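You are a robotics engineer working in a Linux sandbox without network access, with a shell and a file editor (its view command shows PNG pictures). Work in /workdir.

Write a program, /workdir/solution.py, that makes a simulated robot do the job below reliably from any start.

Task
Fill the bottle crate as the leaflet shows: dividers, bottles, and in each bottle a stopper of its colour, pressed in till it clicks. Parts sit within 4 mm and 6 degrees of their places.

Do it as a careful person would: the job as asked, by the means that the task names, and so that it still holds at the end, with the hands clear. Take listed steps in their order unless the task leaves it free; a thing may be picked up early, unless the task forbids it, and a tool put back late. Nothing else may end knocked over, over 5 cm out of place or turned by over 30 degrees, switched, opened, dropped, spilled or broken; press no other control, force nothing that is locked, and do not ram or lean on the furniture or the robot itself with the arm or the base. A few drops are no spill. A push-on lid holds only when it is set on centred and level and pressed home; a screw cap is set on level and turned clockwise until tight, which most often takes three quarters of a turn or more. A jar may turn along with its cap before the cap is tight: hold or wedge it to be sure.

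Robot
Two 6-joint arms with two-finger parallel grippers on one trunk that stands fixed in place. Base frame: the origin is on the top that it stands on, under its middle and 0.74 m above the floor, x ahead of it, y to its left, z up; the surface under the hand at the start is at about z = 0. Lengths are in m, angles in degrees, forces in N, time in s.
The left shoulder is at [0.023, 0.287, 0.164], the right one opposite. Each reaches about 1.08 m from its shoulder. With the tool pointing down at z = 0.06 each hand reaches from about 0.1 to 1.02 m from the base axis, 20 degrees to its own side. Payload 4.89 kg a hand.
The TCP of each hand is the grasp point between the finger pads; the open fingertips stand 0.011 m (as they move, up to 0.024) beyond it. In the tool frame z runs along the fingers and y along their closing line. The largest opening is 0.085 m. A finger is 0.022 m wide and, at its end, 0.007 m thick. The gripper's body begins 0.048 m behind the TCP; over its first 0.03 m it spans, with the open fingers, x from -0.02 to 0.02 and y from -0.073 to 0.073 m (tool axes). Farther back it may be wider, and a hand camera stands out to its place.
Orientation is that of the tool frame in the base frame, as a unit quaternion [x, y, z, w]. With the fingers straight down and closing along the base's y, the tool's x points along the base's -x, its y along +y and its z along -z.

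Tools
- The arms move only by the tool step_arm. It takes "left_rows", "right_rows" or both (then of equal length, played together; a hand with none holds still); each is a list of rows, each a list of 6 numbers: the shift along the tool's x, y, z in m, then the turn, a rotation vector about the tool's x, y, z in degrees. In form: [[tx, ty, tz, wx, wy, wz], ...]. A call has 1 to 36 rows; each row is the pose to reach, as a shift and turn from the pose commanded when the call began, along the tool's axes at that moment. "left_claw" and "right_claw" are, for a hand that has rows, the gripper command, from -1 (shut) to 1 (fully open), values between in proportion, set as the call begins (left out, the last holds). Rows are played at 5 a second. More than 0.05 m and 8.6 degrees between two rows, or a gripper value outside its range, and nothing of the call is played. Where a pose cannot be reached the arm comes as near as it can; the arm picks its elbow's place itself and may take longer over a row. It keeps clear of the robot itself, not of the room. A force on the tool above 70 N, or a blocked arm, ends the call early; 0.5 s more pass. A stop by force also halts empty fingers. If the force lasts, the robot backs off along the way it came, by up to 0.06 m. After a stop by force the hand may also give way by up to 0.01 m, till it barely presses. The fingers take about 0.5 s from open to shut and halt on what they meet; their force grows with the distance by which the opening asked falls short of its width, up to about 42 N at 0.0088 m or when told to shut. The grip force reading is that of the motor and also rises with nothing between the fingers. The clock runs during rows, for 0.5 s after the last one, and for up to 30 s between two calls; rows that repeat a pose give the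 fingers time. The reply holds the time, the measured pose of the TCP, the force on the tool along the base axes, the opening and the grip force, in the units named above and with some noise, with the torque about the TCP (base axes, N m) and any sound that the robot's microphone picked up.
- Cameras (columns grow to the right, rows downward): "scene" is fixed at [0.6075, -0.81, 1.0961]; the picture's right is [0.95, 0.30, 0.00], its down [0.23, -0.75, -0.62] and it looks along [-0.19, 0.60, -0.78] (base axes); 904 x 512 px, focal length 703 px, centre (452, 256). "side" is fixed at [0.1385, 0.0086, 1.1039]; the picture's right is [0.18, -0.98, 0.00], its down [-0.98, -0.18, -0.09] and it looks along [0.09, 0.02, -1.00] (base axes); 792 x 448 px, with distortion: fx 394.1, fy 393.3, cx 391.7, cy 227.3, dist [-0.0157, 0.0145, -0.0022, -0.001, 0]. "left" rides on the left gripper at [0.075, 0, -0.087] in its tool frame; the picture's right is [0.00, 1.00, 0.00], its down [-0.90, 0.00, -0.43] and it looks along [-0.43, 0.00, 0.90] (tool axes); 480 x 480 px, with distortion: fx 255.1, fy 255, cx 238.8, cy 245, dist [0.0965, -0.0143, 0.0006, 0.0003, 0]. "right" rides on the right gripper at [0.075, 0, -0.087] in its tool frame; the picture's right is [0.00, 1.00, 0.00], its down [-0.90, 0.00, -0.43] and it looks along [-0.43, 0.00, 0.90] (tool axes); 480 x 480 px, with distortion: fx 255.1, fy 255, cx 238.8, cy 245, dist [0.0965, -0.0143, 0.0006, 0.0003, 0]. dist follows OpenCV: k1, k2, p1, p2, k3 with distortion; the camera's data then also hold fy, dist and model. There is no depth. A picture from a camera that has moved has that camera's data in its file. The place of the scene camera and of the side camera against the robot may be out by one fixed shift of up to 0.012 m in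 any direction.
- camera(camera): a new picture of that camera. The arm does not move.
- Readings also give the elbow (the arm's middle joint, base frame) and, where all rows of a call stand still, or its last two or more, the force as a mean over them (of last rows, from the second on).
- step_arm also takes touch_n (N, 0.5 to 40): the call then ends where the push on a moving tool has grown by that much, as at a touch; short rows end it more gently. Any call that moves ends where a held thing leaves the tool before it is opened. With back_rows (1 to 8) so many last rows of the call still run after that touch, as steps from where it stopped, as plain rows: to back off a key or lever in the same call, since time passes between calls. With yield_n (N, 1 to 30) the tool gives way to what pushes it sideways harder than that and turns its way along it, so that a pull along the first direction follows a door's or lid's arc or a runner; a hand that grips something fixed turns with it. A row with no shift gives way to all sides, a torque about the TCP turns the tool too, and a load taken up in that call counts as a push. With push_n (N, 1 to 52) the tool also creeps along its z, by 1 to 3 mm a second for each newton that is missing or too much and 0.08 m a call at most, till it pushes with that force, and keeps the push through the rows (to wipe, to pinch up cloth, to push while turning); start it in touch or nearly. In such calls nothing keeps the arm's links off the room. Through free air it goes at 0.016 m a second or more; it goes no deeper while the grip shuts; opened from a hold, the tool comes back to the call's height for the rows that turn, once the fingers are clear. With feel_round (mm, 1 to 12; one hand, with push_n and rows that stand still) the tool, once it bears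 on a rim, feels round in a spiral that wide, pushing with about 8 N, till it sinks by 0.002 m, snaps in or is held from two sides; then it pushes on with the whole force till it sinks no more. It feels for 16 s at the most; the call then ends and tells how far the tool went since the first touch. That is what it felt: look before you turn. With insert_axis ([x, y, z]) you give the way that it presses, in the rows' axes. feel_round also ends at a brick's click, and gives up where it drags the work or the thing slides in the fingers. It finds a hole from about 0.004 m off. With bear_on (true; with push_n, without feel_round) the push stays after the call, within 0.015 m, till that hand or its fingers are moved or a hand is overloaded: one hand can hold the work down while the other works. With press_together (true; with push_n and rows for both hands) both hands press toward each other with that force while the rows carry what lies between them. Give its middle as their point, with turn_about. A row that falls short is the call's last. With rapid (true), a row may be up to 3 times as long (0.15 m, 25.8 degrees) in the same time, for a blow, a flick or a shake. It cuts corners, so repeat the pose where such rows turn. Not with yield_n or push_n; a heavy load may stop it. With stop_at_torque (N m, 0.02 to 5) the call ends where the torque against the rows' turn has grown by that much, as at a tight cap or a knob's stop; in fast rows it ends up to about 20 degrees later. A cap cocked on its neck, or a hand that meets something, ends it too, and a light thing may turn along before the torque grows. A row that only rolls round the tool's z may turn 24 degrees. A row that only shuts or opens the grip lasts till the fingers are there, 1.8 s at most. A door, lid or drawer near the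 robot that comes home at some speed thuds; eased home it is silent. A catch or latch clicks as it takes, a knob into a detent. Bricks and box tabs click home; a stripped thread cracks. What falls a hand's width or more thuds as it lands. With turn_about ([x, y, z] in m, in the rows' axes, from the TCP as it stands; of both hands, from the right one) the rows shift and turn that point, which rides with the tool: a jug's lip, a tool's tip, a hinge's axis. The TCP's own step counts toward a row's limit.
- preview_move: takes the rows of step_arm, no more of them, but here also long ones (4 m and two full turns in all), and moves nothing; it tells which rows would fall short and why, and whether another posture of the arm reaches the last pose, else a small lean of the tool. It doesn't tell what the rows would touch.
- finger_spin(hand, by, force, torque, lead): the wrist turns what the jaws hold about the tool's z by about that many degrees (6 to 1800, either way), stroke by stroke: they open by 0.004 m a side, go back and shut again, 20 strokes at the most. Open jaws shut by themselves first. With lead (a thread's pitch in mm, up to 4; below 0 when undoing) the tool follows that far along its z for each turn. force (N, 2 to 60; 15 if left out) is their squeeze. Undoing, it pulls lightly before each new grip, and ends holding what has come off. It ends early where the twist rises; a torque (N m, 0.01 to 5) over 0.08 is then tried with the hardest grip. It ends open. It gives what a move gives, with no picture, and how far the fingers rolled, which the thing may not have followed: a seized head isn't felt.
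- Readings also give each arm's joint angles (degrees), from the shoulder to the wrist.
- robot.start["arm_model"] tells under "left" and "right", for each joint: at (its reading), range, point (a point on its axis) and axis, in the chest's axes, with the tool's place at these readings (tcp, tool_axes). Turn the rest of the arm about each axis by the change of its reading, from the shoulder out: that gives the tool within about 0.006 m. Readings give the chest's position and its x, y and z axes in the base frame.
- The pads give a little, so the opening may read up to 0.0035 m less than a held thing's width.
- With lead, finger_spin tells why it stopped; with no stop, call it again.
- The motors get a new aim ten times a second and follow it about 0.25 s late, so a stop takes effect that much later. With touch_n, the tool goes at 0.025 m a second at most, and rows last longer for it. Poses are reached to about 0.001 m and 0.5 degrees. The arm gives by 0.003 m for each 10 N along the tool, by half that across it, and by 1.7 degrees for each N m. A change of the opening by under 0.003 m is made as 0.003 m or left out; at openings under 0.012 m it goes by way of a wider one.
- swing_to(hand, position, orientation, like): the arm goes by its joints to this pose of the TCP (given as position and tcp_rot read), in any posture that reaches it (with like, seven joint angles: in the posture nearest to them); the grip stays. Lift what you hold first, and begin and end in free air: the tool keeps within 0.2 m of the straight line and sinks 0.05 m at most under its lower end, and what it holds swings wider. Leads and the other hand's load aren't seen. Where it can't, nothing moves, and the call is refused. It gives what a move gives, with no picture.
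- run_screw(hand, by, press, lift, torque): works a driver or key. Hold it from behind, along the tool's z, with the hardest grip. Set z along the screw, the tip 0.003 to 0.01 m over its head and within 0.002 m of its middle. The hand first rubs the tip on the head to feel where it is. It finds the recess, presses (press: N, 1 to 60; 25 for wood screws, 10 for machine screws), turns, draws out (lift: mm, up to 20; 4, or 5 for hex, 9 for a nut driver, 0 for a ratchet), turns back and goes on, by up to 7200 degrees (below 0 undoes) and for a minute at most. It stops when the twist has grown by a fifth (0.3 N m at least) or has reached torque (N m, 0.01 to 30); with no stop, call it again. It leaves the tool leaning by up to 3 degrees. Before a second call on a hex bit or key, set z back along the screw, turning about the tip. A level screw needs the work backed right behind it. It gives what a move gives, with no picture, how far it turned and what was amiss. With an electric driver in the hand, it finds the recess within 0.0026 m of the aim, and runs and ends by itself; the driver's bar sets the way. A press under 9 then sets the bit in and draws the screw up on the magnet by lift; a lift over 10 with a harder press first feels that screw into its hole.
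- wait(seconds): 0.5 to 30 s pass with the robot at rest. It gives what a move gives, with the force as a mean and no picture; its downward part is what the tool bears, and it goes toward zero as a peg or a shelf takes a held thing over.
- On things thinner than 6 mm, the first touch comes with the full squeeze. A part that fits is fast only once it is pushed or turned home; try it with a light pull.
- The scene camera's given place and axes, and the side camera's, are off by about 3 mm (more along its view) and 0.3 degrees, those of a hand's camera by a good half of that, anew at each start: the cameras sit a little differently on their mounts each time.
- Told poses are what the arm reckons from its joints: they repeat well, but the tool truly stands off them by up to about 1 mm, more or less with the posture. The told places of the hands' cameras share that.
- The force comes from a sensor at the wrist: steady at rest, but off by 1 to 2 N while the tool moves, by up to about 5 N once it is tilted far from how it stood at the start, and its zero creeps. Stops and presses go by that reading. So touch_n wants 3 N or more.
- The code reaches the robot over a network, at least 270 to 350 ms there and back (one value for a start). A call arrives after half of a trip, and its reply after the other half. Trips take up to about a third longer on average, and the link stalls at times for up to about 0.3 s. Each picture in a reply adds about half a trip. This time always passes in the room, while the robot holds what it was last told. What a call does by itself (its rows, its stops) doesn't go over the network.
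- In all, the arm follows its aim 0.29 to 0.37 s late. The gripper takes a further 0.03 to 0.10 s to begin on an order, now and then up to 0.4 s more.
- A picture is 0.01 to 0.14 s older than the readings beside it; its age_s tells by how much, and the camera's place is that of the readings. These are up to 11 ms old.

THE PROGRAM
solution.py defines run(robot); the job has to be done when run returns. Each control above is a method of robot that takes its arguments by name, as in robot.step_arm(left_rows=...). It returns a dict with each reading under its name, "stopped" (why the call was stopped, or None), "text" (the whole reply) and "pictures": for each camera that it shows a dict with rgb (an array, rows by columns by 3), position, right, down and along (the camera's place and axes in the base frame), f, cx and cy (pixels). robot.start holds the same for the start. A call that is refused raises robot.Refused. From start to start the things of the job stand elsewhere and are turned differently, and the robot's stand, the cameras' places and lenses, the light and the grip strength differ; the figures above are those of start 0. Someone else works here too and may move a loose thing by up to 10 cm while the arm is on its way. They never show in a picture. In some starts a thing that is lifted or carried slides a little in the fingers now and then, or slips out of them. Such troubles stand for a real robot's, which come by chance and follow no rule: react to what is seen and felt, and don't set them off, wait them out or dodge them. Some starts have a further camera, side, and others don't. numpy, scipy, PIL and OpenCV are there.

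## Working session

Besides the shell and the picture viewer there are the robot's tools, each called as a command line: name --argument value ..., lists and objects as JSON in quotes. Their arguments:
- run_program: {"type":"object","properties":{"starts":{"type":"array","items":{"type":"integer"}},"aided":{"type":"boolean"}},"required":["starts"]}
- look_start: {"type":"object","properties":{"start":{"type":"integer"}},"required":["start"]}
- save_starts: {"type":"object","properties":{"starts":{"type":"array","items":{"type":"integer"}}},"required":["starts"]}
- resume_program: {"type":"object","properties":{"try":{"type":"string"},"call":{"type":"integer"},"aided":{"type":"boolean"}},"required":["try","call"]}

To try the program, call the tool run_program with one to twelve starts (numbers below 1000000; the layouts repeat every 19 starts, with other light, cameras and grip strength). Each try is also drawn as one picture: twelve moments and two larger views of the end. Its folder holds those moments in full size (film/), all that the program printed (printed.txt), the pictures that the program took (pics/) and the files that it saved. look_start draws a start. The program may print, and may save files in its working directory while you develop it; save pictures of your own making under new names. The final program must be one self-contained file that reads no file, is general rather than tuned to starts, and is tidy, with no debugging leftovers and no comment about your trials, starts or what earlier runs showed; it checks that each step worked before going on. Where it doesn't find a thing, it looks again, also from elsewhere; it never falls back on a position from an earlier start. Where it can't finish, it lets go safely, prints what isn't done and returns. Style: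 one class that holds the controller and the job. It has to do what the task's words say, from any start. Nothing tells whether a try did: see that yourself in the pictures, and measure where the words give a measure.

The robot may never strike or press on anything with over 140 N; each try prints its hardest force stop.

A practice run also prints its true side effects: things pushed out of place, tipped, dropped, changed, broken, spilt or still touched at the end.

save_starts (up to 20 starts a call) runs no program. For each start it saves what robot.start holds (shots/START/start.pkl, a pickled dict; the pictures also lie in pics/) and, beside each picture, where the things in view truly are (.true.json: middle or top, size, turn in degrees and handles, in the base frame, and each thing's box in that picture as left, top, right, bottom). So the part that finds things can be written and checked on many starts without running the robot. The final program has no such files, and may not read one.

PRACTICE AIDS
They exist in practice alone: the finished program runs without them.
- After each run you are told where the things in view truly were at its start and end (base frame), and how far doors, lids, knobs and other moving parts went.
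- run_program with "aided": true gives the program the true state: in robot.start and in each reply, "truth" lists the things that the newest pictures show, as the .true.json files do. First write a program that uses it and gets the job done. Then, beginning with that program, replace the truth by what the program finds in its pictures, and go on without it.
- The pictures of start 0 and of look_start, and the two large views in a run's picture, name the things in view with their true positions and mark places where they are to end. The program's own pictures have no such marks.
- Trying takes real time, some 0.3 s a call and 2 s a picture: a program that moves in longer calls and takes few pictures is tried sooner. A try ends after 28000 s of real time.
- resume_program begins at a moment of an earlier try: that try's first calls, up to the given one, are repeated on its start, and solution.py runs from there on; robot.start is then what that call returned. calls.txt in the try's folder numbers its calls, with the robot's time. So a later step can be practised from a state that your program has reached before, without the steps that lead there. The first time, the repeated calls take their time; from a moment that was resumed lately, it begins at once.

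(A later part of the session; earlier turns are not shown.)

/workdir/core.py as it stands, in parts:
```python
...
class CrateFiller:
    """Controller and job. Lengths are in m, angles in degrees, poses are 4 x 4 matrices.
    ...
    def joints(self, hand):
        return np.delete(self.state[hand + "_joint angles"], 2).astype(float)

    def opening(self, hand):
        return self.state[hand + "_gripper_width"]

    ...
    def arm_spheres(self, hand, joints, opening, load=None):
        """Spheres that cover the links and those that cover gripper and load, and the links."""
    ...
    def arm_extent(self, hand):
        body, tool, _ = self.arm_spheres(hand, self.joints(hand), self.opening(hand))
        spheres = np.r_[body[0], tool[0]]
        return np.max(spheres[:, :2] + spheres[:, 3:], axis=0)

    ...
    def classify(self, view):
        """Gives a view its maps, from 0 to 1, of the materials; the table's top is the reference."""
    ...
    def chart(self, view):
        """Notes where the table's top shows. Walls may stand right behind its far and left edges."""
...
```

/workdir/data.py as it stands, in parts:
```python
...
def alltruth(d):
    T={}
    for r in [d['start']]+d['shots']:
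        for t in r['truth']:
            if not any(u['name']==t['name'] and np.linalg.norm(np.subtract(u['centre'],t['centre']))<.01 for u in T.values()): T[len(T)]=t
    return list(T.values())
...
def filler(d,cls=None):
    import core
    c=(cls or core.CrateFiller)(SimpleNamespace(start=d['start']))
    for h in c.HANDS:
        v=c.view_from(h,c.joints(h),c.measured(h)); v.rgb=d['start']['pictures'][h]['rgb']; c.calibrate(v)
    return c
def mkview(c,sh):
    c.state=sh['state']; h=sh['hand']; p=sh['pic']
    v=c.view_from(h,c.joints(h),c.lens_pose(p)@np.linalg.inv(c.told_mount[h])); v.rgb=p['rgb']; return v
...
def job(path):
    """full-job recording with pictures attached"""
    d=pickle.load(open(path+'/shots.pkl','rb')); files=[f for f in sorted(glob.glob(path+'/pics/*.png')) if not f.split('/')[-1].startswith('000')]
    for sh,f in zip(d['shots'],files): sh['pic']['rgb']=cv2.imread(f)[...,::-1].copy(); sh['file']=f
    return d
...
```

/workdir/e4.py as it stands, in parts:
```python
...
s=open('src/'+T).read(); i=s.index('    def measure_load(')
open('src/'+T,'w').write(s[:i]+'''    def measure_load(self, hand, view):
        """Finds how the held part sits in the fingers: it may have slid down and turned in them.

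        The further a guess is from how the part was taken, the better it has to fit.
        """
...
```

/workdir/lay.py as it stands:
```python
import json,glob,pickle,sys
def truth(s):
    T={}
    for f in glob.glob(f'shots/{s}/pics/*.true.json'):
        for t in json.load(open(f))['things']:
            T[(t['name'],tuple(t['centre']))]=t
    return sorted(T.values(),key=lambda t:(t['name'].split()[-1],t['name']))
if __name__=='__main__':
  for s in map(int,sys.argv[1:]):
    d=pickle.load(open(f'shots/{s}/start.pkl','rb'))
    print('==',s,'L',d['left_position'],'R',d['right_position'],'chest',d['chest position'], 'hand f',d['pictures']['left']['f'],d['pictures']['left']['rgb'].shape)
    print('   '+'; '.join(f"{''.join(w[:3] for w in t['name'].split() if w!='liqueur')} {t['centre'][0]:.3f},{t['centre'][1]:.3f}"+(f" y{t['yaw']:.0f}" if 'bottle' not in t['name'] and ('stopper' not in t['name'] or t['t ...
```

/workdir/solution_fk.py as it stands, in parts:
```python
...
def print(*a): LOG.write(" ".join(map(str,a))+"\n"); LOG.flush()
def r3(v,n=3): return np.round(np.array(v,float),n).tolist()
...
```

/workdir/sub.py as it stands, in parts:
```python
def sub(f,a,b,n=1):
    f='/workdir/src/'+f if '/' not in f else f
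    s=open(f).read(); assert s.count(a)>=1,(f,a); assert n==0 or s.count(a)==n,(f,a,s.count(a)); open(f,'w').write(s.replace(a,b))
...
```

```bash
cd /workdir && cat t_wall.py | head -40; sed -n 2,3p runs/018_start18/calls.txt | cut -c1-200; ls runs/018_start18 runs/018_start18/film; grep -l "leant" runs/*/log.txt; sed -n '/def gap_to_link/,/def can_swing/p' src/10_arm.py
```

```text
from data import *; from mont import montage
ims=[]
for s in runs():
    d=load(s); c=filler(d); T=alltruth(d); cy=[t for t in T if t['name']=='bottle crate'][0]['centre'][1]
    yes=np.zeros(c.cells.shape[:2]); n=yes.copy(); w0=c.walls.copy()
    for sh in [x for x in d['shots'] if x['tag'] in('first','survey')]:
        v=mkview(c,sh); c.classify(v); px=c.project(v,c.cells); f=c.sample(v.free,px)*(np.linalg.norm(c.cells[...,:2]-v.lens[:2,3],axis=-1)<.55); yes+=f*c.sample(v.maps['table'],px); n+=f
    m=yes/(n+.2); top=m>.6
    print(s,'true',.79,round(cy+.66,2),'start',w0.round(2),'est',c.cells[top.sum(1)>=8,0,0].max().round(2),c.cells[0,top.sum(0)>=8,1].max().round(2),'right',round(cy-.66,2),c.cells[0,top.sum(0)>=8,1].min().round(2))
    ims.append(cv2.resize(np.uint8(np.dstack([m,m,(n<.5)*.5+m*.5])*255)[::-1,::-1],None,fx=5,fy=5,interpolation=0))
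montage(ims,4,1,'v/m.png')
2 2.9 s step_arm
3 3.2 s camera
runs/018_start18:
calls.txt
film
film.png
log.txt
pics
printed.txt
shots.pkl
solution.py

runs/018_start18/film:
00_0s.png
01_23s.png
02_65s.png
03_94s.png
04_129s.png
05_182s.png
06_232s.png
07_328s.png
08_410s.png
09_512s.png
10_705s.png
11_751s.png
runs/013_start6/log.txt
runs/015_start7/log.txt
runs/015_start9/log.txt
runs/018_start18/log.txt
    def gap_to_link(spheres, start, end, radius):
        along = (end - start)[:, None]
        rel = spheres[..., :3] - start[:, None]
        share = np.clip(np.sum(rel * along, -1) / np.sum(along ** 2, -1), 0, 1)
        gaps = np.linalg.norm(rel - share[..., None] * along, axis=-1) - spheres[..., 3]
        return gaps.min(axis=1) - radius

    def room_at(self, points, ignore=()):
        """The distance from each point to the nearest thing."""
        solids = self.fixed_solids()
        for thing in self.things:
            if thing not in ignore:
                solids += self.solids_of(thing)
        return self.gap_to(points, solids)

    @staticmethod
    def gap_to(points, solids):
        room = np.full(points.shape[:-1], np.inf)
        for frame, half, radius in solids:
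            outside = np.maximum(np.abs((points - frame[:3, 3]) @ frame[:3, :3]) - half, 0)
            room = np.minimum(room, np.sqrt(np.einsum("...k,...k->...", outside, outside)) - radius)
        return room

    def clearance(self, hand, joints, opening=None, load=None, ignore=(), other=True):
        """The smallest gap to anything, for a stack of joint angles; -1 where out of reach.

        other: True for the other arm as it stands, its joint angles, or None for its foot alone.
        """
        joints = np.reshape(joints, (-1, 6))
        result = np.full(len(joints), -1.0)
        usable = ~np.isnan(joints[:, 0])
        if not usable.any():
            return result
        opening = self.opening(hand) if opening is None else opening
        body, tool, links = self.arm_spheres(hand, joints[usable], opening, load)
        spheres = np.concatenate([body, tool], axis=1)
        centres, radii = spheres[..., :3], spheres[..., 3]
        gaps = [np.min(self.walls - centres[..., :2] - radii[..., None], axis=(1, 2)),
                np.min(centres[..., 2] - radii, axis=1) + 0.008]
        gaps.append(np.min(self.room_at(centres, (*ignore, load and load.thing)) - radii, axis=1))
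        front = np.concatenate([body[:, -8:], tool], axis=1)
        gaps += [self.gap_to_link(front, *link) - 0.02 for link in links[:3]]
        gaps += [self.gap_to_link(tool, *link) - 0.004 for link in links[4:6]]
        second = self.other(hand)
        frames, far_links = self.skeleton(second, self.joints(second) if other is True or other is None
                                          else other)
        tcp, axis = frames[:, :3, 3], frames[:, :3, 2]
        far_links.append((tcp - 0.03 * axis, tcp - 0.09 * axis, 0.1))
        if self.held[second]:
            far_links.append((tcp, (frames @ self.held[second].grip)[:, :3, 3], 0.035))
        gaps += [self.gap_to_link(spheres, *link) - 0.012
                 for link in far_links[:1 if other is None else None]]
        result[usable] = np.min(gaps, axis=0)
        return result

    def can_swing(self, hand, pans, load=None):
```

View /workdir/runs/018_start18/film.png

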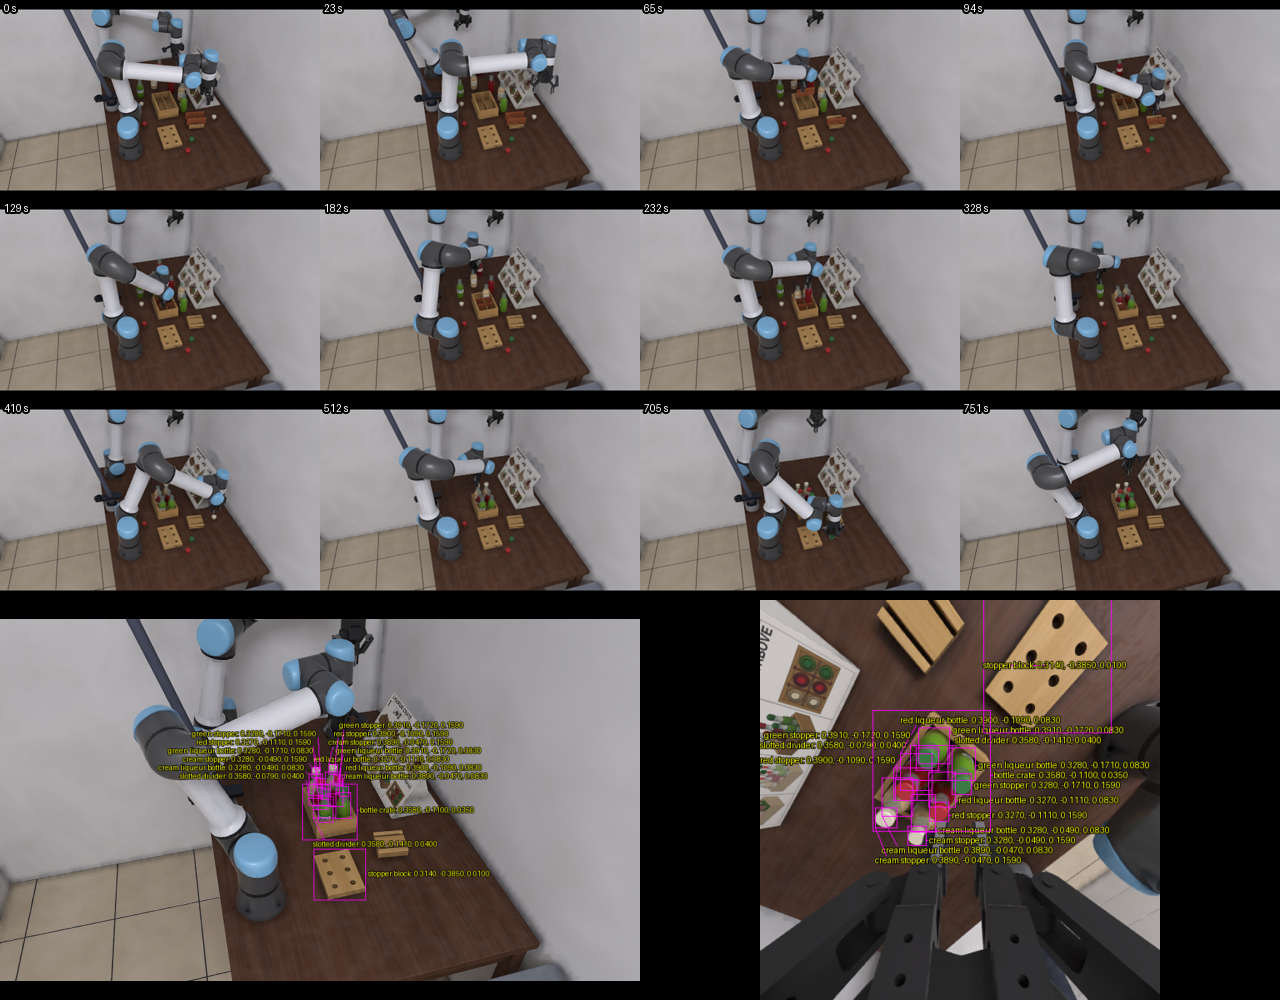

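```bash
cd /workdir && cat data.py; grep -h "leant" runs/013_start6/log.txt runs/015_start7/log.txt runs/015_start9/log.txt | cut -c1-260; cat runs/018_start18/printed.txt
```

```text
import pickle,glob,re,numpy as np,cv2
def runs():
    out={}
    for f in sorted(glob.glob('runs/00[57]_start*/shots.pkl')):
        out[int(re.search(r'start(\d+)',f).group(1))]=f
    return dict(sorted(out.items()))
def load(s): return pickle.load(open(runs()[s],'rb'))
def alltruth(d):
    T={}
    for r in [d['start']]+d['shots']:
        for t in r['truth']:
            if not any(u['name']==t['name'] and np.linalg.norm(np.subtract(u['centre'],t['centre']))<.01 for u in T.values()): T[len(T)]=t
    return list(T.values())
def bgr(p): return np.ascontiguousarray(p['rgb'][...,::-1])
from types import SimpleNamespace
def filler(d,cls=None):
    import core
    c=(cls or core.CrateFiller)(SimpleNamespace(start=d['start']))
    for h in c.HANDS:
        v=c.view_from(h,c.joints(h),c.measured(h)); v.rgb=d['start']['pictures'][h]['rgb']; c.calibrate(v)
    return c
def mkview(c,sh):
    c.state=sh['state']; h=sh['hand']; p=sh['pic']
    v=c.view_from(h,c.joints(h),c.lens_pose(p)@np.linalg.inv(c.told_mount[h])); v.rgb=p['rgb']; return v
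PAL={'table':(50,50,70),'divider':(0,110,255),'wood':(255,120,0),'paper':(150,150,150),'red':(0,0,255),'green':(0,220,0),'cream':(255,255,255)}
def classimg(v):
    im=np.zeros(v.rgb.shape,np.float32)
    for k,col in PAL.items():
        m=v.maps[k][...,None]; im=im*(1-m)+m*np.array(col)
    im[~v.free]*=0.3
    return np.uint8(im)
def compare(c,T):
    """matches things with truth: returns list of (name, err mm, tilt pair), missing, ghosts"""
    out=[];miss=[];used=[]
    for t in T:
        w=t['name'].split(); kind=w[-1]; col=w[0] if kind in('bottle','stopper') else None
        C=[x for x in c.known(kind,col) if x not in used]
        d=[np.array(t['centre'])-c.apply(x.pose,[0,0,t['size'][2]/2]) for x in C]
        n=[np.linalg.norm(v) for v in d]
        if C and min(n)<(0.08 if kind=='leaflet' else 0.03):
            i=int(np.argmin(n)); x=C[i]; used.append(x)
            out.append((kind,col,np.round(-d[i]*1e3,1),round(float((c.yaw_of(x.pose)-t['yaw']+90)%180-90),1),int(round(c.tilt_of(x.pose))),t['tilt'],x))
        else: miss.append((t['name'],t['centre'][:2]))
    return out,miss,[(x.kind,x.colour,np.round(x.pose[:2,3],2).tolist(),int(c.tilt_of(x.pose))) for x in c.things if x not in used]
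def overlay(c,v,things=None):
    im=np.ascontiguousarray(np.uint8(255*(v.rgb[...,::-1]/255)**0.8))
    for x in things or c.things:
        for sh in c.shapes_of([x]):
            if np.max((sh-v.lens[:3,3])@v.lens[:3,2])>0:
                cv2.polylines(im,[cv2.convexHull(np.int32(np.clip(c.project(v,sh),-3000,3000)*16))],True,(255,255,0) if x.kind!='stopper' else (255,0,255),1,cv2.LINE_AA,4)
    return im
def job(path):
    """full-job recording with pictures attached"""
    d=pickle.load(open(path+'/shots.pkl','rb')); files=[f for f in sorted(glob.glob(path+'/pics/*.png')) if not f.split('/')[-1].startswith('000')]
    for sh,f in zip(d['shots'],files): sh['pic']['rgb']=cv2.imread(f)[...,::-1].copy(); sh['file']=f
    return d
def restore(c,sh):
    """puts the recorded map into a filler; returns the view"""
    c.things=[]
    for kind,col,P,serial in sh['things']: x=c.new_thing(kind,col); x.pose=P.copy(); x.serial=serial; c.things.append(x)
    c.held=dict.fromkeys(c.HANDS); h=sh['hand']
    v=mkview(c,sh)
    if sh['held']:
        x=[t for t in c.things if t.serial==sh['held'][0]][0]; c.held[h]=SimpleNamespace(thing=x,grip=sh['held'][1].copy(),width=c.opening(h)); x.pose=v.tool@c.held[h].grip
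    for x in c.things:
        x.packed=x.kind in('divider','bottle','stopper') and x not in c.loads() and any(np.all(np.abs(np.linalg.solve(k.pose,x.pose)[:2,3])<c.CRATE[:2]/2) for k in c.known('crate'))
    for k in c.known('crate'): c.crate_frame=k.pose
    c.classify(v); c.chart(v); return v
def zoom(im,centre,w,s):
    x,y=np.clip(np.int32(centre)-w//2,0,np.array(im.shape[1::-1])-w); return cv2.resize(im[y:y+w,x:x+w],None,fx=s,fy=s,interpolation=cv2.INTER_CUBIC),np.array([x,y])
    #12 t29.1 l n4 {} [0.56, 0.5069, 0.5104] e [9.0, -20.6, 0.6, -0.1, 0.1, 1.1] F [-0.4, 0.3, 0.3] T [-0.03, -0.06, 0.0] w 0.0853 the left forearm leant on something, up to 72 N | hardest press of base, trunk or arm so far: 70 N | stops so far: 1 | stopped in
    #458 t927.2 r n14 {'touch_n': 4} [0.3104, 0.2391, 0.062] e [7.6, 0.3, -1.8, 0.2, 0.1, 0.3] F [3.3, -1.7, -8.3] T [0.16, 0.73, -0.19] w 0.0488 the right forearm leant on something, up to 7 N | stopped in row 13 (right) TOUCH's line, as far along as the tool
    #460 t931.4 r n5 {} [0.3761, 0.2336, 0.0784] e [3.5, 1.2, 2.2, 0.1, -0.0, 0.1] F [3.9, -2.5, -5.8] T [0.16, 0.9, -0.27] w 0.0665 the right wrist leant on something, up to 39 N | hardest press of base, trunk or arm so far: 39 N
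    #464 t939.6 r n21 {} [0.072, -0.2205, 0.6561] e [0.8, -1.6, 4.8, 0.3, -0.3, 0.1] F [1.1, -0.5, 0.4] T [0.06, 0.19, -0.02] w 0.0665 the right wrist leant on something, up to 39 N | hardest press of base, trunk or arm so far: 39 N
    #109 t241.5 r n2 {} [0.6212, -0.3948, 0.1462] e [-15.6, -9.9, -2.0, -0.0, 0.7, 0.5] F [-0.5, 6.9, -1.2] T [-0.25, -0.02, -0.63] w 0.064 the right forearm leant on something, up to 30 N | stops so far: 1 | stopped in row 2 (right hand): the arm was blocked 
    #110 t245.3 r n22 {'touch_n': 4} [0.6168, -0.396, 0.1436] e [-38.2, -13.9, -8.5, -0.0, 0.2, 0.5] F [-0.6, 6.6, -1.2] T [-0.22, 0.0, -0.6] w 0.064 the right forearm leant on something, up to 74 N | hardest press of base, trunk or arm so far: 71 N | stops so
```

```bash
cd /workdir && cat > t_wall2.py <<'E'
import sys
from data import *
for path in sys.argv[1:]:
    d=job(path); c=filler(d); w0=c.walls.copy(); T=alltruth(d); cy=[t for t in T if t['name']=='bottle crate'][0]['centre'][1]; hist=[]; ext=np.zeros(2)-9
    for i,sh in enumerate(d['shots']):
        v=mkview(c,sh); c.classify(v); c.chart(v)
        if not hist or np.any(hist[-1][1]!=np.round(c.walls,3)): hist.append((i,np.round(c.walls,3).tolist()))
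        e=c.arm_extent(sh['hand']); ext=np.maximum(ext,e)
        if len(sys.argv)==2 and e[0]>.76: print(i,e.round(3))
    print(path[5:],'true',.79,round(cy+.66,3),'start',w0.round(3),hist,'edges',c.table_edges.round(2).tolist(),'ext',ext.round(3))
E
export OMP_NUM_THREADS=1; python3 t_wall2.py runs/018_start18; python3 t_wall2.py runs/018_start1[1-7] runs/016_start*
```

```text
37 [ 0.803 -0.201]
018_start18 true 0.79 0.55 start [0.603 0.522] [(0, [0.603, 0.55]), (1, [0.75, 0.55]), (2, [0.79, 0.55]), (3, [0.81, 0.55]), (4, [0.81, 0.57])] edges [[-0.03, -0.77], [0.81, 0.57]] ext [0.803 0.553]
018_start11 true 0.79 0.65 start [0.688 0.522] [(0, [0.688, 0.65]), (1, [0.73, 0.65]), (2, [0.79, 0.65]), (3, [0.81, 0.65]), (5, [0.81, 0.67])] edges [[-0.03, -0.69], [0.81, 0.67]] ext [0.695 0.634]
018_start12 true 0.79 0.65 start [0.675 0.522] [(0, [0.675, 0.65]), (1, [0.75, 0.65]), (2, [0.77, 0.65]), (3, [0.81, 0.65]), (5, [0.81, 0.67])] edges [[-0.03, -0.69], [0.81, 0.67]] ext [0.719 0.666]
018_start13 true 0.79 0.65 start [0.657 0.522] [(0, [0.657, 0.65]), (1, [0.71, 0.65]), (2, [0.79, 0.65])] edges [[-0.03, -0.69], [0.79, 0.65]] ext [0.67  0.583]
018_start14 true 0.79 0.6 start [0.67  0.522] [(0, [0.67, 0.61]), (1, [0.73, 0.61]), (2, [0.79, 0.61]), (3, [0.81, 0.61])] edges [[-0.03, -0.73], [0.81, 0.61]] ext [0.773 0.534]
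018_start15 true 0.79 0.55 start [0.7   0.522] [(0, [0.7, 0.55]), (1, [0.75, 0.55]), (2, [0.79, 0.55]), (5, [0.81, 0.55])] edges [[-0.03, -0.79], [0.79, 0.55]] ext [0.67  0.534]
018_start16 true 0.79 0.65 start [0.643 0.522] [(0, [0.643, 0.65]), (1, [0.75, 0.65]), (2, [0.79, 0.65]), (3, [0.81, 0.65]), (4, [0.81, 0.67])] edges [[-0.03, -0.69], [0.81, 0.67]] ext [0.67  0.666]
018_start17 true 0.79 0.75 start [0.642 0.607] [(0, [0.75, 0.75]), (2, [0.79, 0.75])] edges [[-0.03, -0.59], [0.79, 0.75]] ext [0.67  0.649]
016_start1 true 0.79 0.75 start [0.747 0.522] [(0, [0.747, 0.71]), (1, [0.75, 0.71]), (2, [0.79, 0.73]), (3, [0.81, 0.73]), (5, [0.81, 0.77])] edges [[-0.03, -0.59], [0.81, 0.77]] ext [0.682 0.667]
016_start10 true 0.79 0.55 start [0.735 0.522] [(0, [0.735, 0.55]), (1, [0.77, 0.55]), (2, [0.81, 0.55]), (5, [0.81, 0.57])] edges [[-0.03, -0.79], [0.81, 0.57]] ext [0.671 0.553]
016_start11 true 0.79 0.65 start [0.688 0.522] [(0, [0.688, 0.65]), (1, [0.73, 0.65]), (2, [0.79, 0.65]), (3, [0.81, 0.65]), (5, [0.81, 0.67])] edges [[-0.03, -0.69], [0.81, 0.67]] ext [0.692 0.534]
016_start3 true 0.79 0.65 start [0.672 0.522] [(0, [0.672, 0.65]), (1, [0.73, 0.65]), (2, [0.79, 0.65]), (3, [0.81, 0.65]), (4, [0.81, 0.67])] edges [[-0.03, -0.69], [0.81, 0.67]] ext [0.671 0.547]
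016_start6 true 0.79 0.6 start [0.626 0.522] [(0, [0.626, 0.61]), (1, [0.73, 0.61]), (2, [0.75, 0.61])] edges [[-0.03, -0.73], [0.75, 0.61]] ext [0.67  0.557]
016_start7 true 0.79 0.55 start [0.654 0.522] [(0, [0.654, 0.55]), (1, [0.75, 0.55]), (2, [0.79, 0.55]), (3, [0.81, 0.55]), (4, [0.81, 0.57])] edges [[-0.03, -0.77], [0.81, 0.57]] ext [0.727 0.553]
016_start8 true 0.79 0.65 start [0.657 0.522] [(0, [0.657, 0.65]), (1, [0.75, 0.65]), (2, [0.79, 0.65]), (3, [0.81, 0.65]), (4, [0.81, 0.67])] edges [[-0.03, -0.69], [0.81, 0.65]] ext [0.67  0.623]
016_start9 true 0.79 0.65 start [0.781 0.522] [(0, [0.781, 0.65]), (2, [0.81, 0.65])] edges [[-0.03, -0.69], [0.81, 0.65]] ext [0.706 0.538]
```

```bash
cd /workdir && cat > src/dev_ext_only.py <<'E'
def run(robot):
    S=robot.start
    import sys
    c=CrateFiller.__new__(CrateFiller); c.state=S
    model=S["arm_model"]; c.foot={h: np.array(model[h]["point"][0]) * [1, 1, 0] for h in c.HANDS}; c.mirror = {"left": np.array([1.0, -1, 1]), "right": np.ones(3)}
    for h in c.HANDS:
        body,tool,links=c.arm_spheres(h,c.joints(h),c.opening(h)); s=np.r_[body[0],tool[0]]
        ix,iy=np.argmax(s[:,:2]+s[:,3:],axis=0)
        builtins.print(h,c.joints(h).tolist(),'ext',r3(c.arm_extent(h),4),'at',r3(s[ix]),r3(s[iy]),'foot',r3(c.foot[h]))
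    builtins.print(S['text'][-400:])
E
./mk ext; sed -n 10,14p runs/013_start6/calls.txt; sed -n 199,202p runs/018_start18/calls.txt; sed -n 108,110p runs/015_start9/calls.txt
```

```text
10 12.0 s camera
11 13.9 s step_arm
12 14.3 s camera
13 16.1 s step_arm
14 16.5 s camera
199 430.4 s step_arm
200 430.7 s camera
201 431.7 s preview_move
202 435.6 s step_armsed: can't read runs/015_start9/calls.txt: No such file or directory
```

resume_program --try "013_start6" --call 12 --aided true

```text
start 6: the program ran to its end; ended at 15 s after 0 calls; force stops 0; side effects: crate bottle4 is still touched; picture: runs/019_start6/film.png
truly, at the start (base frame, m): slotted divider middle [0.469, -0.242, 0.044], turned -1.0 degrees; slotted divider middle [0.468, -0.298, 0.044], turned -1.0 degrees; cream liqueur bottle middle [0.451, 0.023, 0.075], turned 23.0 degrees; cream liqueur bottle middle [0.364, 0.107, 0.075], turned 115.0 degrees; red liqueur bottle middle [0.257, 0.2, 0.075], turned -90.0 degrees; red liqueur bottle middle [0.425, 0.304, 0.075], turned 136.0 degrees; green liqueur bottle middle [0.218, 0.279, 0.075], turned 162.0 degrees; green liqueur bottle middle [0.155, -0.034, 0.075], turned 8.0 degrees; cream stopper middle [0.218, -0.504, 0.015], turned 51.0 degrees; cream stopper middle [0.46, -0.051, 0.015], turned -83.0 degrees; red stopper middle [0.399, -0.396, 0.015], turned -75.0 degrees; red stopper middle [0.111, -0.278, 0.015], turned 30.0 degrees; green stopper middle [0.084, -0.182, 0.015], turned -126.0 degrees; green stopper middle [0.364, -0.325, 0.015], turned -129.0 degrees; divider rack middle [0.468, -0.27, 0.013], turned -1.0 degrees; leaflet middle [0.608, 0.127, 0.133], turned -88.0 degrees
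truly, at the end (base frame, m): slotted divider middle [0.469, -0.242, 0.044], turned -1.0 degrees; slotted divider middle [0.468, -0.298, 0.044], turned -1.0 degrees; cream liqueur bottle middle [0.451, 0.023, 0.075], turned 23.0 degrees; cream liqueur bottle middle [0.364, 0.107, 0.075], turned 115.0 degrees; red liqueur bottle middle [0.257, 0.2, 0.075], turned -90.0 degrees; red liqueur bottle middle [0.425, 0.304, 0.075], turned 136.0 degrees; green liqueur bottle middle [0.222, 0.28, 0.076], turned 162.0 degrees; green liqueur bottle middle [0.155, -0.034, 0.075], turned 8.0 degrees; cream stopper middle [0.218, -0.504, 0.015], turned 51.0 degrees; cream stopper middle [0.46, -0.051, 0.015], turned -83.0 degrees; red stopper middle [0.399, -0.396, 0.015], turned -75.0 degrees; red stopper middle [0.111, -0.278, 0.015], turned 30.0 degrees; green stopper middle [0.084, -0.182, 0.015], turned -126.0 degrees; green stopper middle [0.364, -0.325, 0.015], turned -129.0 degrees; divider rack middle [0.468, -0.27, 0.013], turned -1.0 degrees; stopper block middle [0.264, -0.335, 0.01], turned -90.0 degrees
left [-32.2, -25.1, 90.0, 64.9, 89.9, -0.5] ext [0.4293, 0.5748] at [0.409, 0.463, 0.56, 0.02] [0.2, 0.526, 0.715, 0.049] foot [0.06, 0.42, 0.0]
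right [4.2, -4.9, 102.9, 98.1, 90.0, 4.2] ext [0.5651, -0.1769] at [0.545, -0.268, 0.378, 0.02] [0.501, -0.197, 0.344, 0.02] foot [0.06, -0.42, 0.0]
taken
```

resume_program --try "015_start9" --call 109 --aided true

```text
refused: try: one of 017_start13, 017_start15, 017_start14, 018_start15, 018_start17, 018_start13, 018_start14, 018_start11, 018_start12, 018_start16, 018_start18, 019_start6
```

resume_program --try "018_start18" --call 201 --aided true

```text
start 18: the program ran to its end; ended at 432 s after 0 calls; force stops 0; side effects: none; picture: runs/020_start18/film.png
truly, at the start (base frame, m): slotted divider middle [0.522, -0.279, 0.044], turned -8.0 degrees; slotted divider middle [0.513, -0.334, 0.044], turned -8.0 degrees; cream liqueur bottle middle [0.505, -0.045, 0.075], turned -49.0 degrees; cream liqueur bottle middle [0.345, 0.142, 0.075], turned 18.0 degrees; red liqueur bottle middle [0.435, 0.309, 0.075], turned -28.0 degrees; red liqueur bottle middle [0.459, 0.057, 0.075], turned 159.0 degrees; green liqueur bottle middle [0.482, -0.164, 0.075], turned -163.0 degrees; green liqueur bottle middle [0.222, 0.07, 0.075], turned -19.0 degrees; cream stopper middle [0.656, -0.304, 0.015], turned -143.0 degrees; cream stopper middle [0.206, -0.044, 0.015], turned 92.0 degrees; red stopper middle [0.387, -0.526, 0.015], turned 69.0 degrees; red stopper middle [0.185, -0.244, 0.015], turned 121.0 degrees; green stopper middle [0.44, -0.449, 0.015], turned -69.0 degrees; leaflet middle [0.667, 0.028, 0.133], turned -90.0 degrees; divider rack middle [0.517, -0.307, 0.013], turned -8.0 degrees; bottle crate middle [0.36, -0.11, 0.035], turned -90.0 degrees
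truly, at the end (base frame, m): slotted divider middle [0.358, -0.079, 0.04], turned 0.0 degrees; slotted divider middle [0.358, -0.141, 0.04], turned 0.0 degrees; cream liqueur bottle middle [0.389, -0.047, 0.083], turned -44.0 degrees; cream liqueur bottle middle [0.328, -0.049, 0.083], turned 7.0 degrees; red liqueur bottle middle [0.327, -0.111, 0.083], turned -72.0 degrees; red liqueur bottle middle [0.389, -0.11, 0.083], turned 121.0 degrees; green liqueur bottle middle [0.391, -0.172, 0.083], turned -170.0 degrees; green liqueur bottle middle [0.327, -0.171, 0.083], turned -52.0 degrees; cream stopper middle [0.571, -0.372, 0.015], turned -128.0 degrees; cream stopper middle [0.389, -0.047, 0.159], turned 76.0 degrees; red stopper middle [0.387, -0.526, 0.015], turned 69.0 degrees; red stopper middle [0.185, -0.244, 0.015], turned 121.0 degrees; green stopper middle [0.44, -0.449, 0.015], turned -69.0 degrees; green stopper middle [0.106, -0.27, 0.015], turned 137.0 degrees; divider rack middle [0.517, -0.307, 0.013], turned -8.0 degrees
left [-8.9, 7.2, 80.0, 83.3, 109.6, -78.1] ext [0.6704, 0.5526] at [0.65, 0.441, 0.451, 0.02] [0.497, 0.504, 0.605, 0.049] foot [0.06, 0.42, 0.0]
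right [-24.6, 8.8, 75.6, 70.2, 75.8, 43.6] ext [0.6697, -0.2062] at [0.65, -0.459, 0.45, 0.02] [0.125, -0.278, 0.164, 0.072] foot [0.06, -0.42, 0.0]
every row is in reach
```

```bash
cd /workdir && grep -n "29.1 s" runs/013_start6/calls.txt; sed -n 15,30p runs/013_start6/calls.txt | tr '\n' ';'
```

```text
23:23 29.1 s step_arm
15 18.6 s step_arm;16 18.9 s camera;17 21.5 s step_arm;18 21.8 s camera;19 23.8 s step_arm;20 24.1 s camera;21 26.0 s step_arm;22 26.4 s camera;23 29.1 s step_arm;
```

resume_program --try "018_start18" --call 202 --aided true

```text
start 18: the program ran to its end; ended at 436 s after 0 calls; force stops 0; side effects: none; picture: runs/021_start18/film.png
truly, at the start (base frame, m): slotted divider middle [0.522, -0.279, 0.044], turned -8.0 degrees; slotted divider middle [0.513, -0.334, 0.044], turned -8.0 degrees; cream liqueur bottle middle [0.505, -0.045, 0.075], turned -49.0 degrees; cream liqueur bottle middle [0.345, 0.142, 0.075], turned 18.0 degrees; red liqueur bottle middle [0.435, 0.309, 0.075], turned -28.0 degrees; red liqueur bottle middle [0.459, 0.057, 0.075], turned 159.0 degrees; green liqueur bottle middle [0.482, -0.164, 0.075], turned -163.0 degrees; green liqueur bottle middle [0.222, 0.07, 0.075], turned -19.0 degrees; cream stopper middle [0.656, -0.304, 0.015], turned -143.0 degrees; cream stopper middle [0.206, -0.044, 0.015], turned 92.0 degrees; red stopper middle [0.387, -0.526, 0.015], turned 69.0 degrees; red stopper middle [0.185, -0.244, 0.015], turned 121.0 degrees; green stopper middle [0.44, -0.449, 0.015], turned -69.0 degrees; leaflet middle [0.667, 0.028, 0.133], turned -90.0 degrees; divider rack middle [0.517, -0.307, 0.013], turned -8.0 degrees; bottle crate middle [0.36, -0.11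, 0.035], turned -90.0 degrees
truly, at the end (base frame, m): slotted divider middle [0.358, -0.079, 0.04], turned 0.0 degrees; slotted divider middle [0.358, -0.141, 0.04], turned 0.0 degrees; cream liqueur bottle middle [0.389, -0.047, 0.083], turned -44.0 degrees; cream liqueur bottle middle [0.328, -0.049, 0.083], turned 7.0 degrees; red liqueur bottle middle [0.327, -0.111, 0.083], turned -72.0 degrees; red liqueur bottle middle [0.389, -0.11, 0.083], turned 121.0 degrees; green liqueur bottle middle [0.391, -0.172, 0.083], turned -170.0 degrees; green liqueur bottle middle [0.327, -0.171, 0.083], turned -52.0 degrees; cream stopper middle [0.571, -0.372, 0.015], turned -128.0 degrees; cream stopper middle [0.389, -0.047, 0.159], turned 76.0 degrees; red stopper middle [0.387, -0.526, 0.015], turned 69.0 degrees; red stopper middle [0.185, -0.244, 0.015], turned 121.0 degrees; green stopper middle [0.44, -0.449, 0.015], turned -69.0 degrees; divider rack middle [0.517, -0.307, 0.013], turned -8.0 degrees; stopper block middle [0.314, -0.385, 0.01], turned -90.0 degrees; bottle crate middle [0.358, -0.11, 0.035], turned -90.0 degrees
left [-8.9, 7.3, 80.0, 83.3, 109.6, -78.1] ext [0.6709, 0.5528] at [0.651, 0.441, 0.45, 0.02] [0.498, 0.504, 0.604, 0.049] foot [0.06, 0.42, 0.0]
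right [-20.1, 36.9, 83.0, 77.0, 75.2, 15.5] ext [0.7912, -0.2015] at [0.744, -0.533, 0.255, 0.047] [0.114, -0.274, 0.164, 0.072] foot [0.06, -0.42, 0.0]
ints allow a turn about the tool's z of: [160.0, -190.0]
the right wrist leant on something, up to 41 N
chest position: [-0.0, 0.0002, 0.164]
chest axes: [[1.0, 0.0001, 0.0], [-0.0001, 1.0, 0.0], [0.0, 0.0, 1.0]]
hardest press of base, trunk or arm so far: 40 N
stops so far: 1
stopped in row 9 (right hand): the arm was blocked (hand on something outside); the commanded pose is now the measured one
```

resume_program --try "013_start6" --call 23 --aided true

```text
start 6: the program ran to its end; ended at 29 s after 0 calls; force stops 0; side effects: none; picture: runs/022_start6/film.png
truly, at the start (base frame, m): slotted divider middle [0.469, -0.242, 0.044], turned -1.0 degrees; slotted divider middle [0.468, -0.298, 0.044], turned -1.0 degrees; cream liqueur bottle middle [0.451, 0.023, 0.075], turned 23.0 degrees; cream liqueur bottle middle [0.364, 0.107, 0.075], turned 115.0 degrees; red liqueur bottle middle [0.257, 0.2, 0.075], turned -90.0 degrees; red liqueur bottle middle [0.425, 0.304, 0.075], turned 136.0 degrees; green liqueur bottle middle [0.218, 0.279, 0.075], turned 162.0 degrees; green liqueur bottle middle [0.155, -0.034, 0.075], turned 8.0 degrees; cream stopper middle [0.218, -0.504, 0.015], turned 51.0 degrees; cream stopper middle [0.46, -0.051, 0.015], turned -83.0 degrees; red stopper middle [0.399, -0.396, 0.015], turned -75.0 degrees; red stopper middle [0.111, -0.278, 0.015], turned 30.0 degrees; green stopper middle [0.084, -0.182, 0.015], turned -126.0 degrees; green stopper middle [0.364, -0.325, 0.015], turned -129.0 degrees; divider rack middle [0.468, -0.27, 0.013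], turned -1.0 degrees; leaflet middle [0.608, 0.127, 0.133], turned -88.0 degrees
truly, at the end (base frame, m): slotted divider middle [0.469, -0.242, 0.044], turned -1.0 degrees; slotted divider middle [0.468, -0.298, 0.044], turned -1.0 degrees; cream liqueur bottle middle [0.451, 0.023, 0.075], turned 23.0 degrees; cream liqueur bottle middle [0.364, 0.107, 0.075], turned 115.0 degrees; red liqueur bottle middle [0.257, 0.2, 0.075], turned -90.0 degrees; red liqueur bottle middle [0.425, 0.304, 0.075], turned 136.0 degrees; green liqueur bottle middle [0.218, 0.279, 0.075], turned 162.0 degrees; green liqueur bottle middle [0.155, -0.034, 0.075], turned 8.0 degrees; cream stopper middle [0.218, -0.504, 0.015], turned 51.0 degrees; cream stopper middle [0.46, -0.051, 0.015], turned -83.0 degrees; red stopper middle [0.399, -0.396, 0.015], turned -75.0 degrees; red stopper middle [0.111, -0.278, 0.015], turned 30.0 degrees; green stopper middle [0.084, -0.182, 0.015], turned -126.0 degrees; green stopper middle [0.364, -0.325, 0.015], turned -129.0 degrees; divider rack middle [0.468, -0.27, 0.013], turned -1.0 degrees; stopper block middle [0.264, -0.335, 0.01], turned -90.0 degrees
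left [-25.1, 4.6, 60.5, 65.0, 90.1, 1.4] ext [0.626, 0.6479] at [0.606, 0.513, 0.618, 0.02] [0.406, 0.599, 0.753, 0.049] foot [0.06, 0.42, 0.0]
right [4.2, -4.9, 102.9, 98.1, 90.0, 4.2] ext [0.5651, -0.1769] at [0.545, -0.268, 0.378, 0.02] [0.501, -0.197, 0.344, 0.02] foot [0.06, -0.42, 0.0]
t joints allow a turn about the tool's z of: [170.0, -170.0]
the left forearm leant on something, up to 72 N
chest position: [0.0, 0.0001, 0.1639]
chest axes: [[1.0, 0.0, 0.0], [0.0, 1.0, 0.0], [0.0, 0.0, 1.0]]
hardest press of base, trunk or arm so far: 70 N
stops so far: 1
stopped in row 4 (left hand): the arm was blocked (forearm on something outside); the commanded pose is now the measured one
```

```bash
cd /workdir && ls runs/021_start18/film runs/021_start18/pics
```

```text
runs/021_start18/film:
00_431s.png
01_431s.png
02_431s.png
03_431s.png
04_431s.png
05_431s.png
06_436s.png
07_436s.png
08_436s.png
09_436s.png
10_436s.png
11_436s.pngls: cannot access 'runs/021_start18/pics': No such file or directory
```

View /workdir/runs/021_start18/film/11_436s.png

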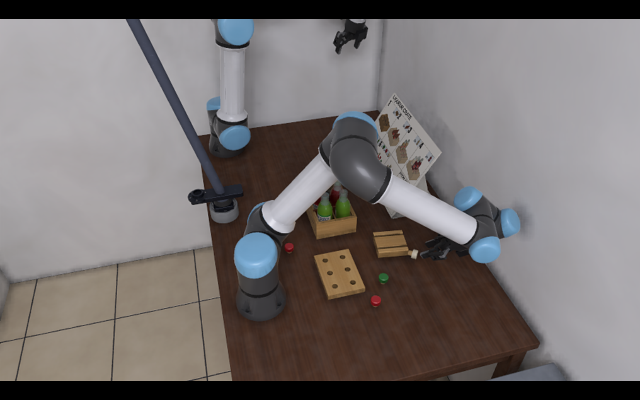

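```bash
cd /workdir && grep -n "walls" src/*.py fake.py | cut -c1-200; cat t_rel.py
```

```text
src/00_head.py:98:        self.walls = np.max([self.arm_extent(h) for h in self.HANDS], axis=0) + 0.03
src/10_arm.py:196:        gaps = [np.min(self.walls - centres[..., :2] - radii[..., None], axis=(1, 2)),
src/40_survey.py:66:            self.walls = np.maximum(self.walls, self.table_edges[1])
src/40_survey.py:107:            wanted *= np.where(np.all(self.cells[..., :2] < self.walls, axis=-1), 1, 0.3)
src/dev_collect.py:15:            if k=='crate': c.walls=np.array([0.79,t['centre'][1]+0.66])
src/dev_collect.py:19:    c.walls=np.maximum(c.walls,[0.79,0.55]); note(robot.start)
src/dev_probe.py:4:    c=CrateFiller(robot); c.walls=np.array([0.79,0.66])
src/dev_truth.py:62:            if kind=='crate': s.walls=np.maximum(s.walls,[0.79,P[1,3]+0.66]); s.table_edges=np.array([[-.03,P[1,3]-.66],[.79,P[1,3]+.66]])
src/dev_truth_only.py:14:            if kind=='crate': s.walls=np.maximum(s.walls,[0.79,P[1,3]+0.66]); s.table_edges=np.array([[-.03,P[1,3]-.66],[.79,P[1,3]+.66]])
fake.py:21:        s.k.walls=np.array([.81,s.k.known('crate')[0].pose[1,3]+.68])
fake.py:50:                L=h in s.held and NS(thing=s.held[h][0],grip=s.held[h][1]) or None; W=c.walls; c.walls=np.array([9,9]); g2=c.clearance(h,q[1:],load=L).min(); g3=c.clearance(h,q[1:],load=L,o
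fake.py:52:                sys.modules[type(c).__module__].print('HIT',h,round(g,3),'nowalls',round(g2,3),'noother',round(g3,3),who,W,np.round(q[[0,-1]]).tolist())
import re,sys,glob,numpy as np,collections
R=collections.defaultdict(list)
for f in sorted(sum((glob.glob(f'runs/{r}_start*/log.txt') for r in sys.argv[1:]),[])):
    L=open(f).read().split('\n')
    for i,l in enumerate(L):
        if l.startswith('  measure_load') and L[i-1].startswith('  measure ') and 'err' in l and 'err' in L[i-1]:
            g=lambda s:np.array(eval(re.search(r'err (\[.*?\])',s).group(1)))
            h=[x for x in L[:i] if 'picture' in x][-1].split()[-1][0]
            lean=re.search(r'lean (\d+)',[x for x in L[:i] if x.startswith('  pick')][-1]).group(1)
            R[l.split()[1]].append((f[5:-8],h,lean,g(L[i-1]),g(l)))
for k,v in R.items():
    d=np.array([b-a for *_,a,b in v]); n=np.linalg.norm(d[:,:2],axis=1)
    print(k,len(v),'rel xy pct',np.round(np.percentile(n,[50,80,95,100]),1),'load z',np.round(np.percentile([b[2] for *_,b in v],[0,50,100]),1),'target z',np.round(np.percentile([a[2] for *_,a,b in v],[0,50,100]),1))
    for x,m in zip(v,n):
        if m>2.2: print('   ',x[:3],x[3].tolist(),x[4].tolist())
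```

```bash
cd /workdir && python3 - <<'E'
from sub import *
sub('40_survey.py','self.walls = np.maximum(self.walls, self.table_edges[1])','self.walls = np.maximum(self.walls, self.table_edges[1] - 0.02)')
sub('dev_truth_only.py','s.walls=np.maximum(s.walls,[0.79,P[1,3]+0.66])','s.walls=np.maximum(s.walls,[0.75,P[1,3]+0.64])')
sub('/workdir/fake.py','np.array([.81,','np.array([.80,')
E
./fk; python3 t_rel.py 016 018
```

```text
0 t 622.0 cpu 16 survey pics 0 mingap 0.015 put_down 0 []
1 t 651.8 cpu 19 survey pics 0 mingap 0.007 put_down 0 []
2 t 621.0 cpu 18 survey pics 0 mingap 0.011 put_down 0 []
3 t 636.0 cpu 26 survey pics 0 mingap -0.009 put_down 1 []
4 t 591.8 cpu 17 survey pics 0 mingap 0.015 put_down 0 []
5 t 604.8 cpu 15 survey pics 0 mingap 0.005 put_down 0 []
6 t 588.8 cpu 15 survey pics 0 mingap 0.012 put_down 0 []
7 t 598.0 cpu 16 survey pics 0 mingap -0.016 put_down 0 []
8 t 611.0 cpu 18 survey pics 0 mingap 0.014 put_down 0 []
9 t 593.4 cpu 17 survey pics 0 mingap 0.014 put_down 0 []
10 t 609.6 cpu 16 survey pics 0 mingap -0.010 put_down 0 []
11 t 600.0 cpu 17 survey pics 0 mingap 0.012 put_down 0 []
12 t 594.0 cpu 16 survey pics 0 mingap 0.014 put_down 0 []
13 t 606.8 cpu 17 survey pics 0 mingap 0.011 put_down 0 []
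14 t 623.2 cpu 17 survey pics 0 mingap 0.012 put_down 0 []
15 t 591.6 cpu 17 survey pics 0 mingap -0.020 put_down 0 []
16 t 597.4 cpu 17 survey pics 0 mingap 0.014 put_down 0 []
17 t 612.6 cpu 19 survey pics 0 mingap 0.012 put_down 0 []
18 t 597.6 cpu 18 survey pics 0 mingap 0.014 put_down 0 []
divider 36 rel xy pct [0.6 0.9 1.5 3.1] load z [-3.1 -0.3  3.6] target z [0. 0. 0.]
    ('016_start8', 'r', '15') [0.4, -0.7, -0.0] [3.4, -1.5, -0.3]
bottle 93 rel xy pct [0.8 1.1 1.6 2.6] load z [-0.6  0.5 27.2] target z [0. 0. 0.]
    ('016_start6', 'r', '0') [0.5, -0.7, 0.0] [2.8, 0.6, 21.7]
    ('016_start6', 'r', '0') [1.0, -0.4, 0.0] [1.1, 1.8, 27.2]
stopper 90 rel xy pct [1.2 1.7 2.2 2.5] load z [-3.3 -0.8  2.2] target z [0. 0. 0.]
    ('018_start14', 'l', '15') [-0.3, -0.7, -0.0] [1.7, -1.7, -0.5]
    ('018_start14', 'l', '15') [0.8, 1.0, -0.0] [2.7, 2.6, -2.0]
    ('018_start15', 'l', '0') [1.6, -0.2, -0.0] [2.1, 2.2, -2.3]
    ('018_start17', 'l', '0') [-1.3, -0.0, -0.0] [0.8, -1.4, -1.8]
```

```bash
cd /workdir && export OMP_NUM_THREADS=1; sed -n 36,62p fake.py | cut -c1-420; for s in 3 15; do python3 fake.py $s >/dev/null; grep -B3 HIT log.txt | cut -c1-250 | head -24; done
```

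```text
            w=(k[h+'_claw']+1)/2*.085; s.held.pop(h,None)
            if w<.003:
                for x in c.things:
                    pt={'bottle':.145,'stopper':.022,'divider':.048}.get(x.kind)
                    if pt is None: continue
                    l=np.linalg.solve(P[-1],x.pose@[0,0,pt,1])
                    if abs(l[0])<(.06 if x.kind=='divider' else .012) and abs(l[1])<.008 and -.03<l[2]<.05 and st[h+'_gripper_width']>x.size[1]*.5+.012 and 'n' not in k and len(rows)==3:
                        s.held[h]=(x,np.linalg.solve(P[-1],x.pose)); w=.006 if x.kind=='divider' else .03
            st[h+'_gripper_width']=w
        if h in s.held: s.held[h][0].pose=P[-1]@s.held[h][1]
        if len(rows)>3 and 'touch_n' not in k and 'push_n' not in k and np.linalg.norm(rows[-1][:3])>.1:
            g=c.clearance(h,q[1:],load=h in s.held and NS(thing=s.held[h][0],grip=s.held[h][1]) or None).min()
            if g<s.mingap: s.mingap=g
            if g<0:
                L=h in s.held and NS(thing=s.held[h][0],grip=s.held[h][1]) or None; W=c.walls; c.walls=np.array([9,9]); g2=c.clearance(h,q[1:],load=L).min(); g3=c.clearance(h,q[1:],load=L,other=None).min(); c.walls=W
                who=[x.name for x in c.things if c.clearance(h,q[1:],load=L,ignore=[x]).min()>g+1e-4]
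                sys.modules[type(c).__module__].print('HIT',h,round(g,3),'nowalls',round(g2,3),'noother',round(g3,3),who,W,np.round(q[[0,-1]]).tolist())
        if k.get('push_n',0)>20: text='heard: snap'
        st.update({h+'_position':np.round(P[-1][:3,3],4).tolist(),h+'_tcp_rot':R.from_matrix(P[-1][:3,:3]).as_quat().tolist(),h+'_joint angles':np.insert(q[-1],2,0).tolist(),'stopped':'touch' if stop else None,'text':text,'t':round(s.t,1)})
        return st
    def preview_move(s,**k): return dict(text='ok')
    def camera(s,camera):
        c=s.k; h=camera; v=c.view_from(h,c.joints(h),s.cmd[h]); T=[]; s.t+=.6
        for x in c.things:
            if x.kind in('bottle','stopper','divider') and not any(x is y[0] for y in s.held.values()) and x.pose[2,3]<.002 and c.tilt_of(x.pose)<10: x.pose[2,3]=0
            if x.kind in('bottle','stopper','divider') and not any(x is y[0] for y in s.held.values()): x.pose[2,3]-=min(0,np.concatenate(c.shapes_of([x]))[:,2].min())
            m=c.apply(x.pose,[0,0,x.size[2]/2]); pts=np.r_[[m],c.shapes_of([x])[0] if x.kind in('leaflet','crate') else [m]]
```

```bash
cd /workdir && export OMP_NUM_THREADS=1; sed -n 62,90p fake.py | cut -c1-300; for s in 3 15 7; do python3 fake.py $s v | grep -B3 HIT | cut -c1-250 | head -16; done
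```

```text
            m=c.apply(x.pose,[0,0,x.size[2]/2]); pts=np.r_[[m],c.shapes_of([x])[0] if x.kind in('leaflet','crate') else [m]]
            if c.sample(v.free,c.project(v,pts)[None]).max()>.5:
                tilt=int(round(c.tilt_of(x.pose))); T.append(dict(name=x.name,centre=m.tolist(),size=x.size,yaw=float(c.yaw_of(x.pose)),tilt=tilt,dir=np.degrees(np.arctan2(x.pose[1,2],x.pose[0,2]))))
        return dict(pictures={h:dict(position=v.lens[:3,3],right=v.lens[:3,0],down=v.lens[:3,1],along=v.lens[:3,2],rgb=None)},truth=T)
def complete_truth(s):
    T=layout(s) or lay.truth(s); names=[t['name'] for t in T]
    if 'bottle crate' not in names:
        cy={6:-.06,10:-.06,11:-.01,12:-.01,15:-.06,16:-.01}[s]; T.append(dict(name='bottle crate',centre=[.31 if s==6 else .36,cy,.035],size=SIZE['crate'],yaw=-90,tilt=0))
    return T
if __name__=='__main__':
    import solution_fk as S
    for s in map(int,sys.argv[1:]):
        start=pickle.load(open(f'/workdir/shots/{s%19}/start.pkl','rb')); t0=time.process_time()
        S.LOG=open(f'/workdir/v/fake{s}.txt','w'); f=Fake(S,start,complete_truth(s)); c=S.run(f); L=open(f'/workdir/v/fake{s}.txt').read().split('\n')
        first=[i for i,l in enumerate(L) if l.startswith('STEP')]
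        print(s,'t',c.state['t'],'cpu %.0f'%(time.process_time()-t0),'survey pics',sum('picture' in l for l in L[:first[0] if first else None]),'mingap %.3f'%f.mingap,'put_down',sum('put_down' in l for l in L),sorted({l for l in L if l.startswith(('Trying','Not done','CRASH'))}),flush=True)Traceback (most recent call last):
  File "/workdir/fake.py", line 73, in <module>
    for s in map(int,sys.argv[1:]):
             ~~~^^^^^^^^^^^^^^^^^^
ValueError: invalid literal for int() with base 10: 'v'
Traceback (most recent call last):
  File "/workdir/fake.py", line 73, in <module>
    for s in map(int,sys.argv[1:]):
             ~~~^^^^^^^^^^^^^^^^^^
ValueError: invalid literal for int() with base 10: 'v'
Traceback (most recent call last):
  File "/workdir/fake.py", line 73, in <module>
    for s in map(int,sys.argv[1:]):
             ~~~^^^^^^^^^^^^^^^^^^
ValueError: invalid literal for int() with base 10: 'v'
```

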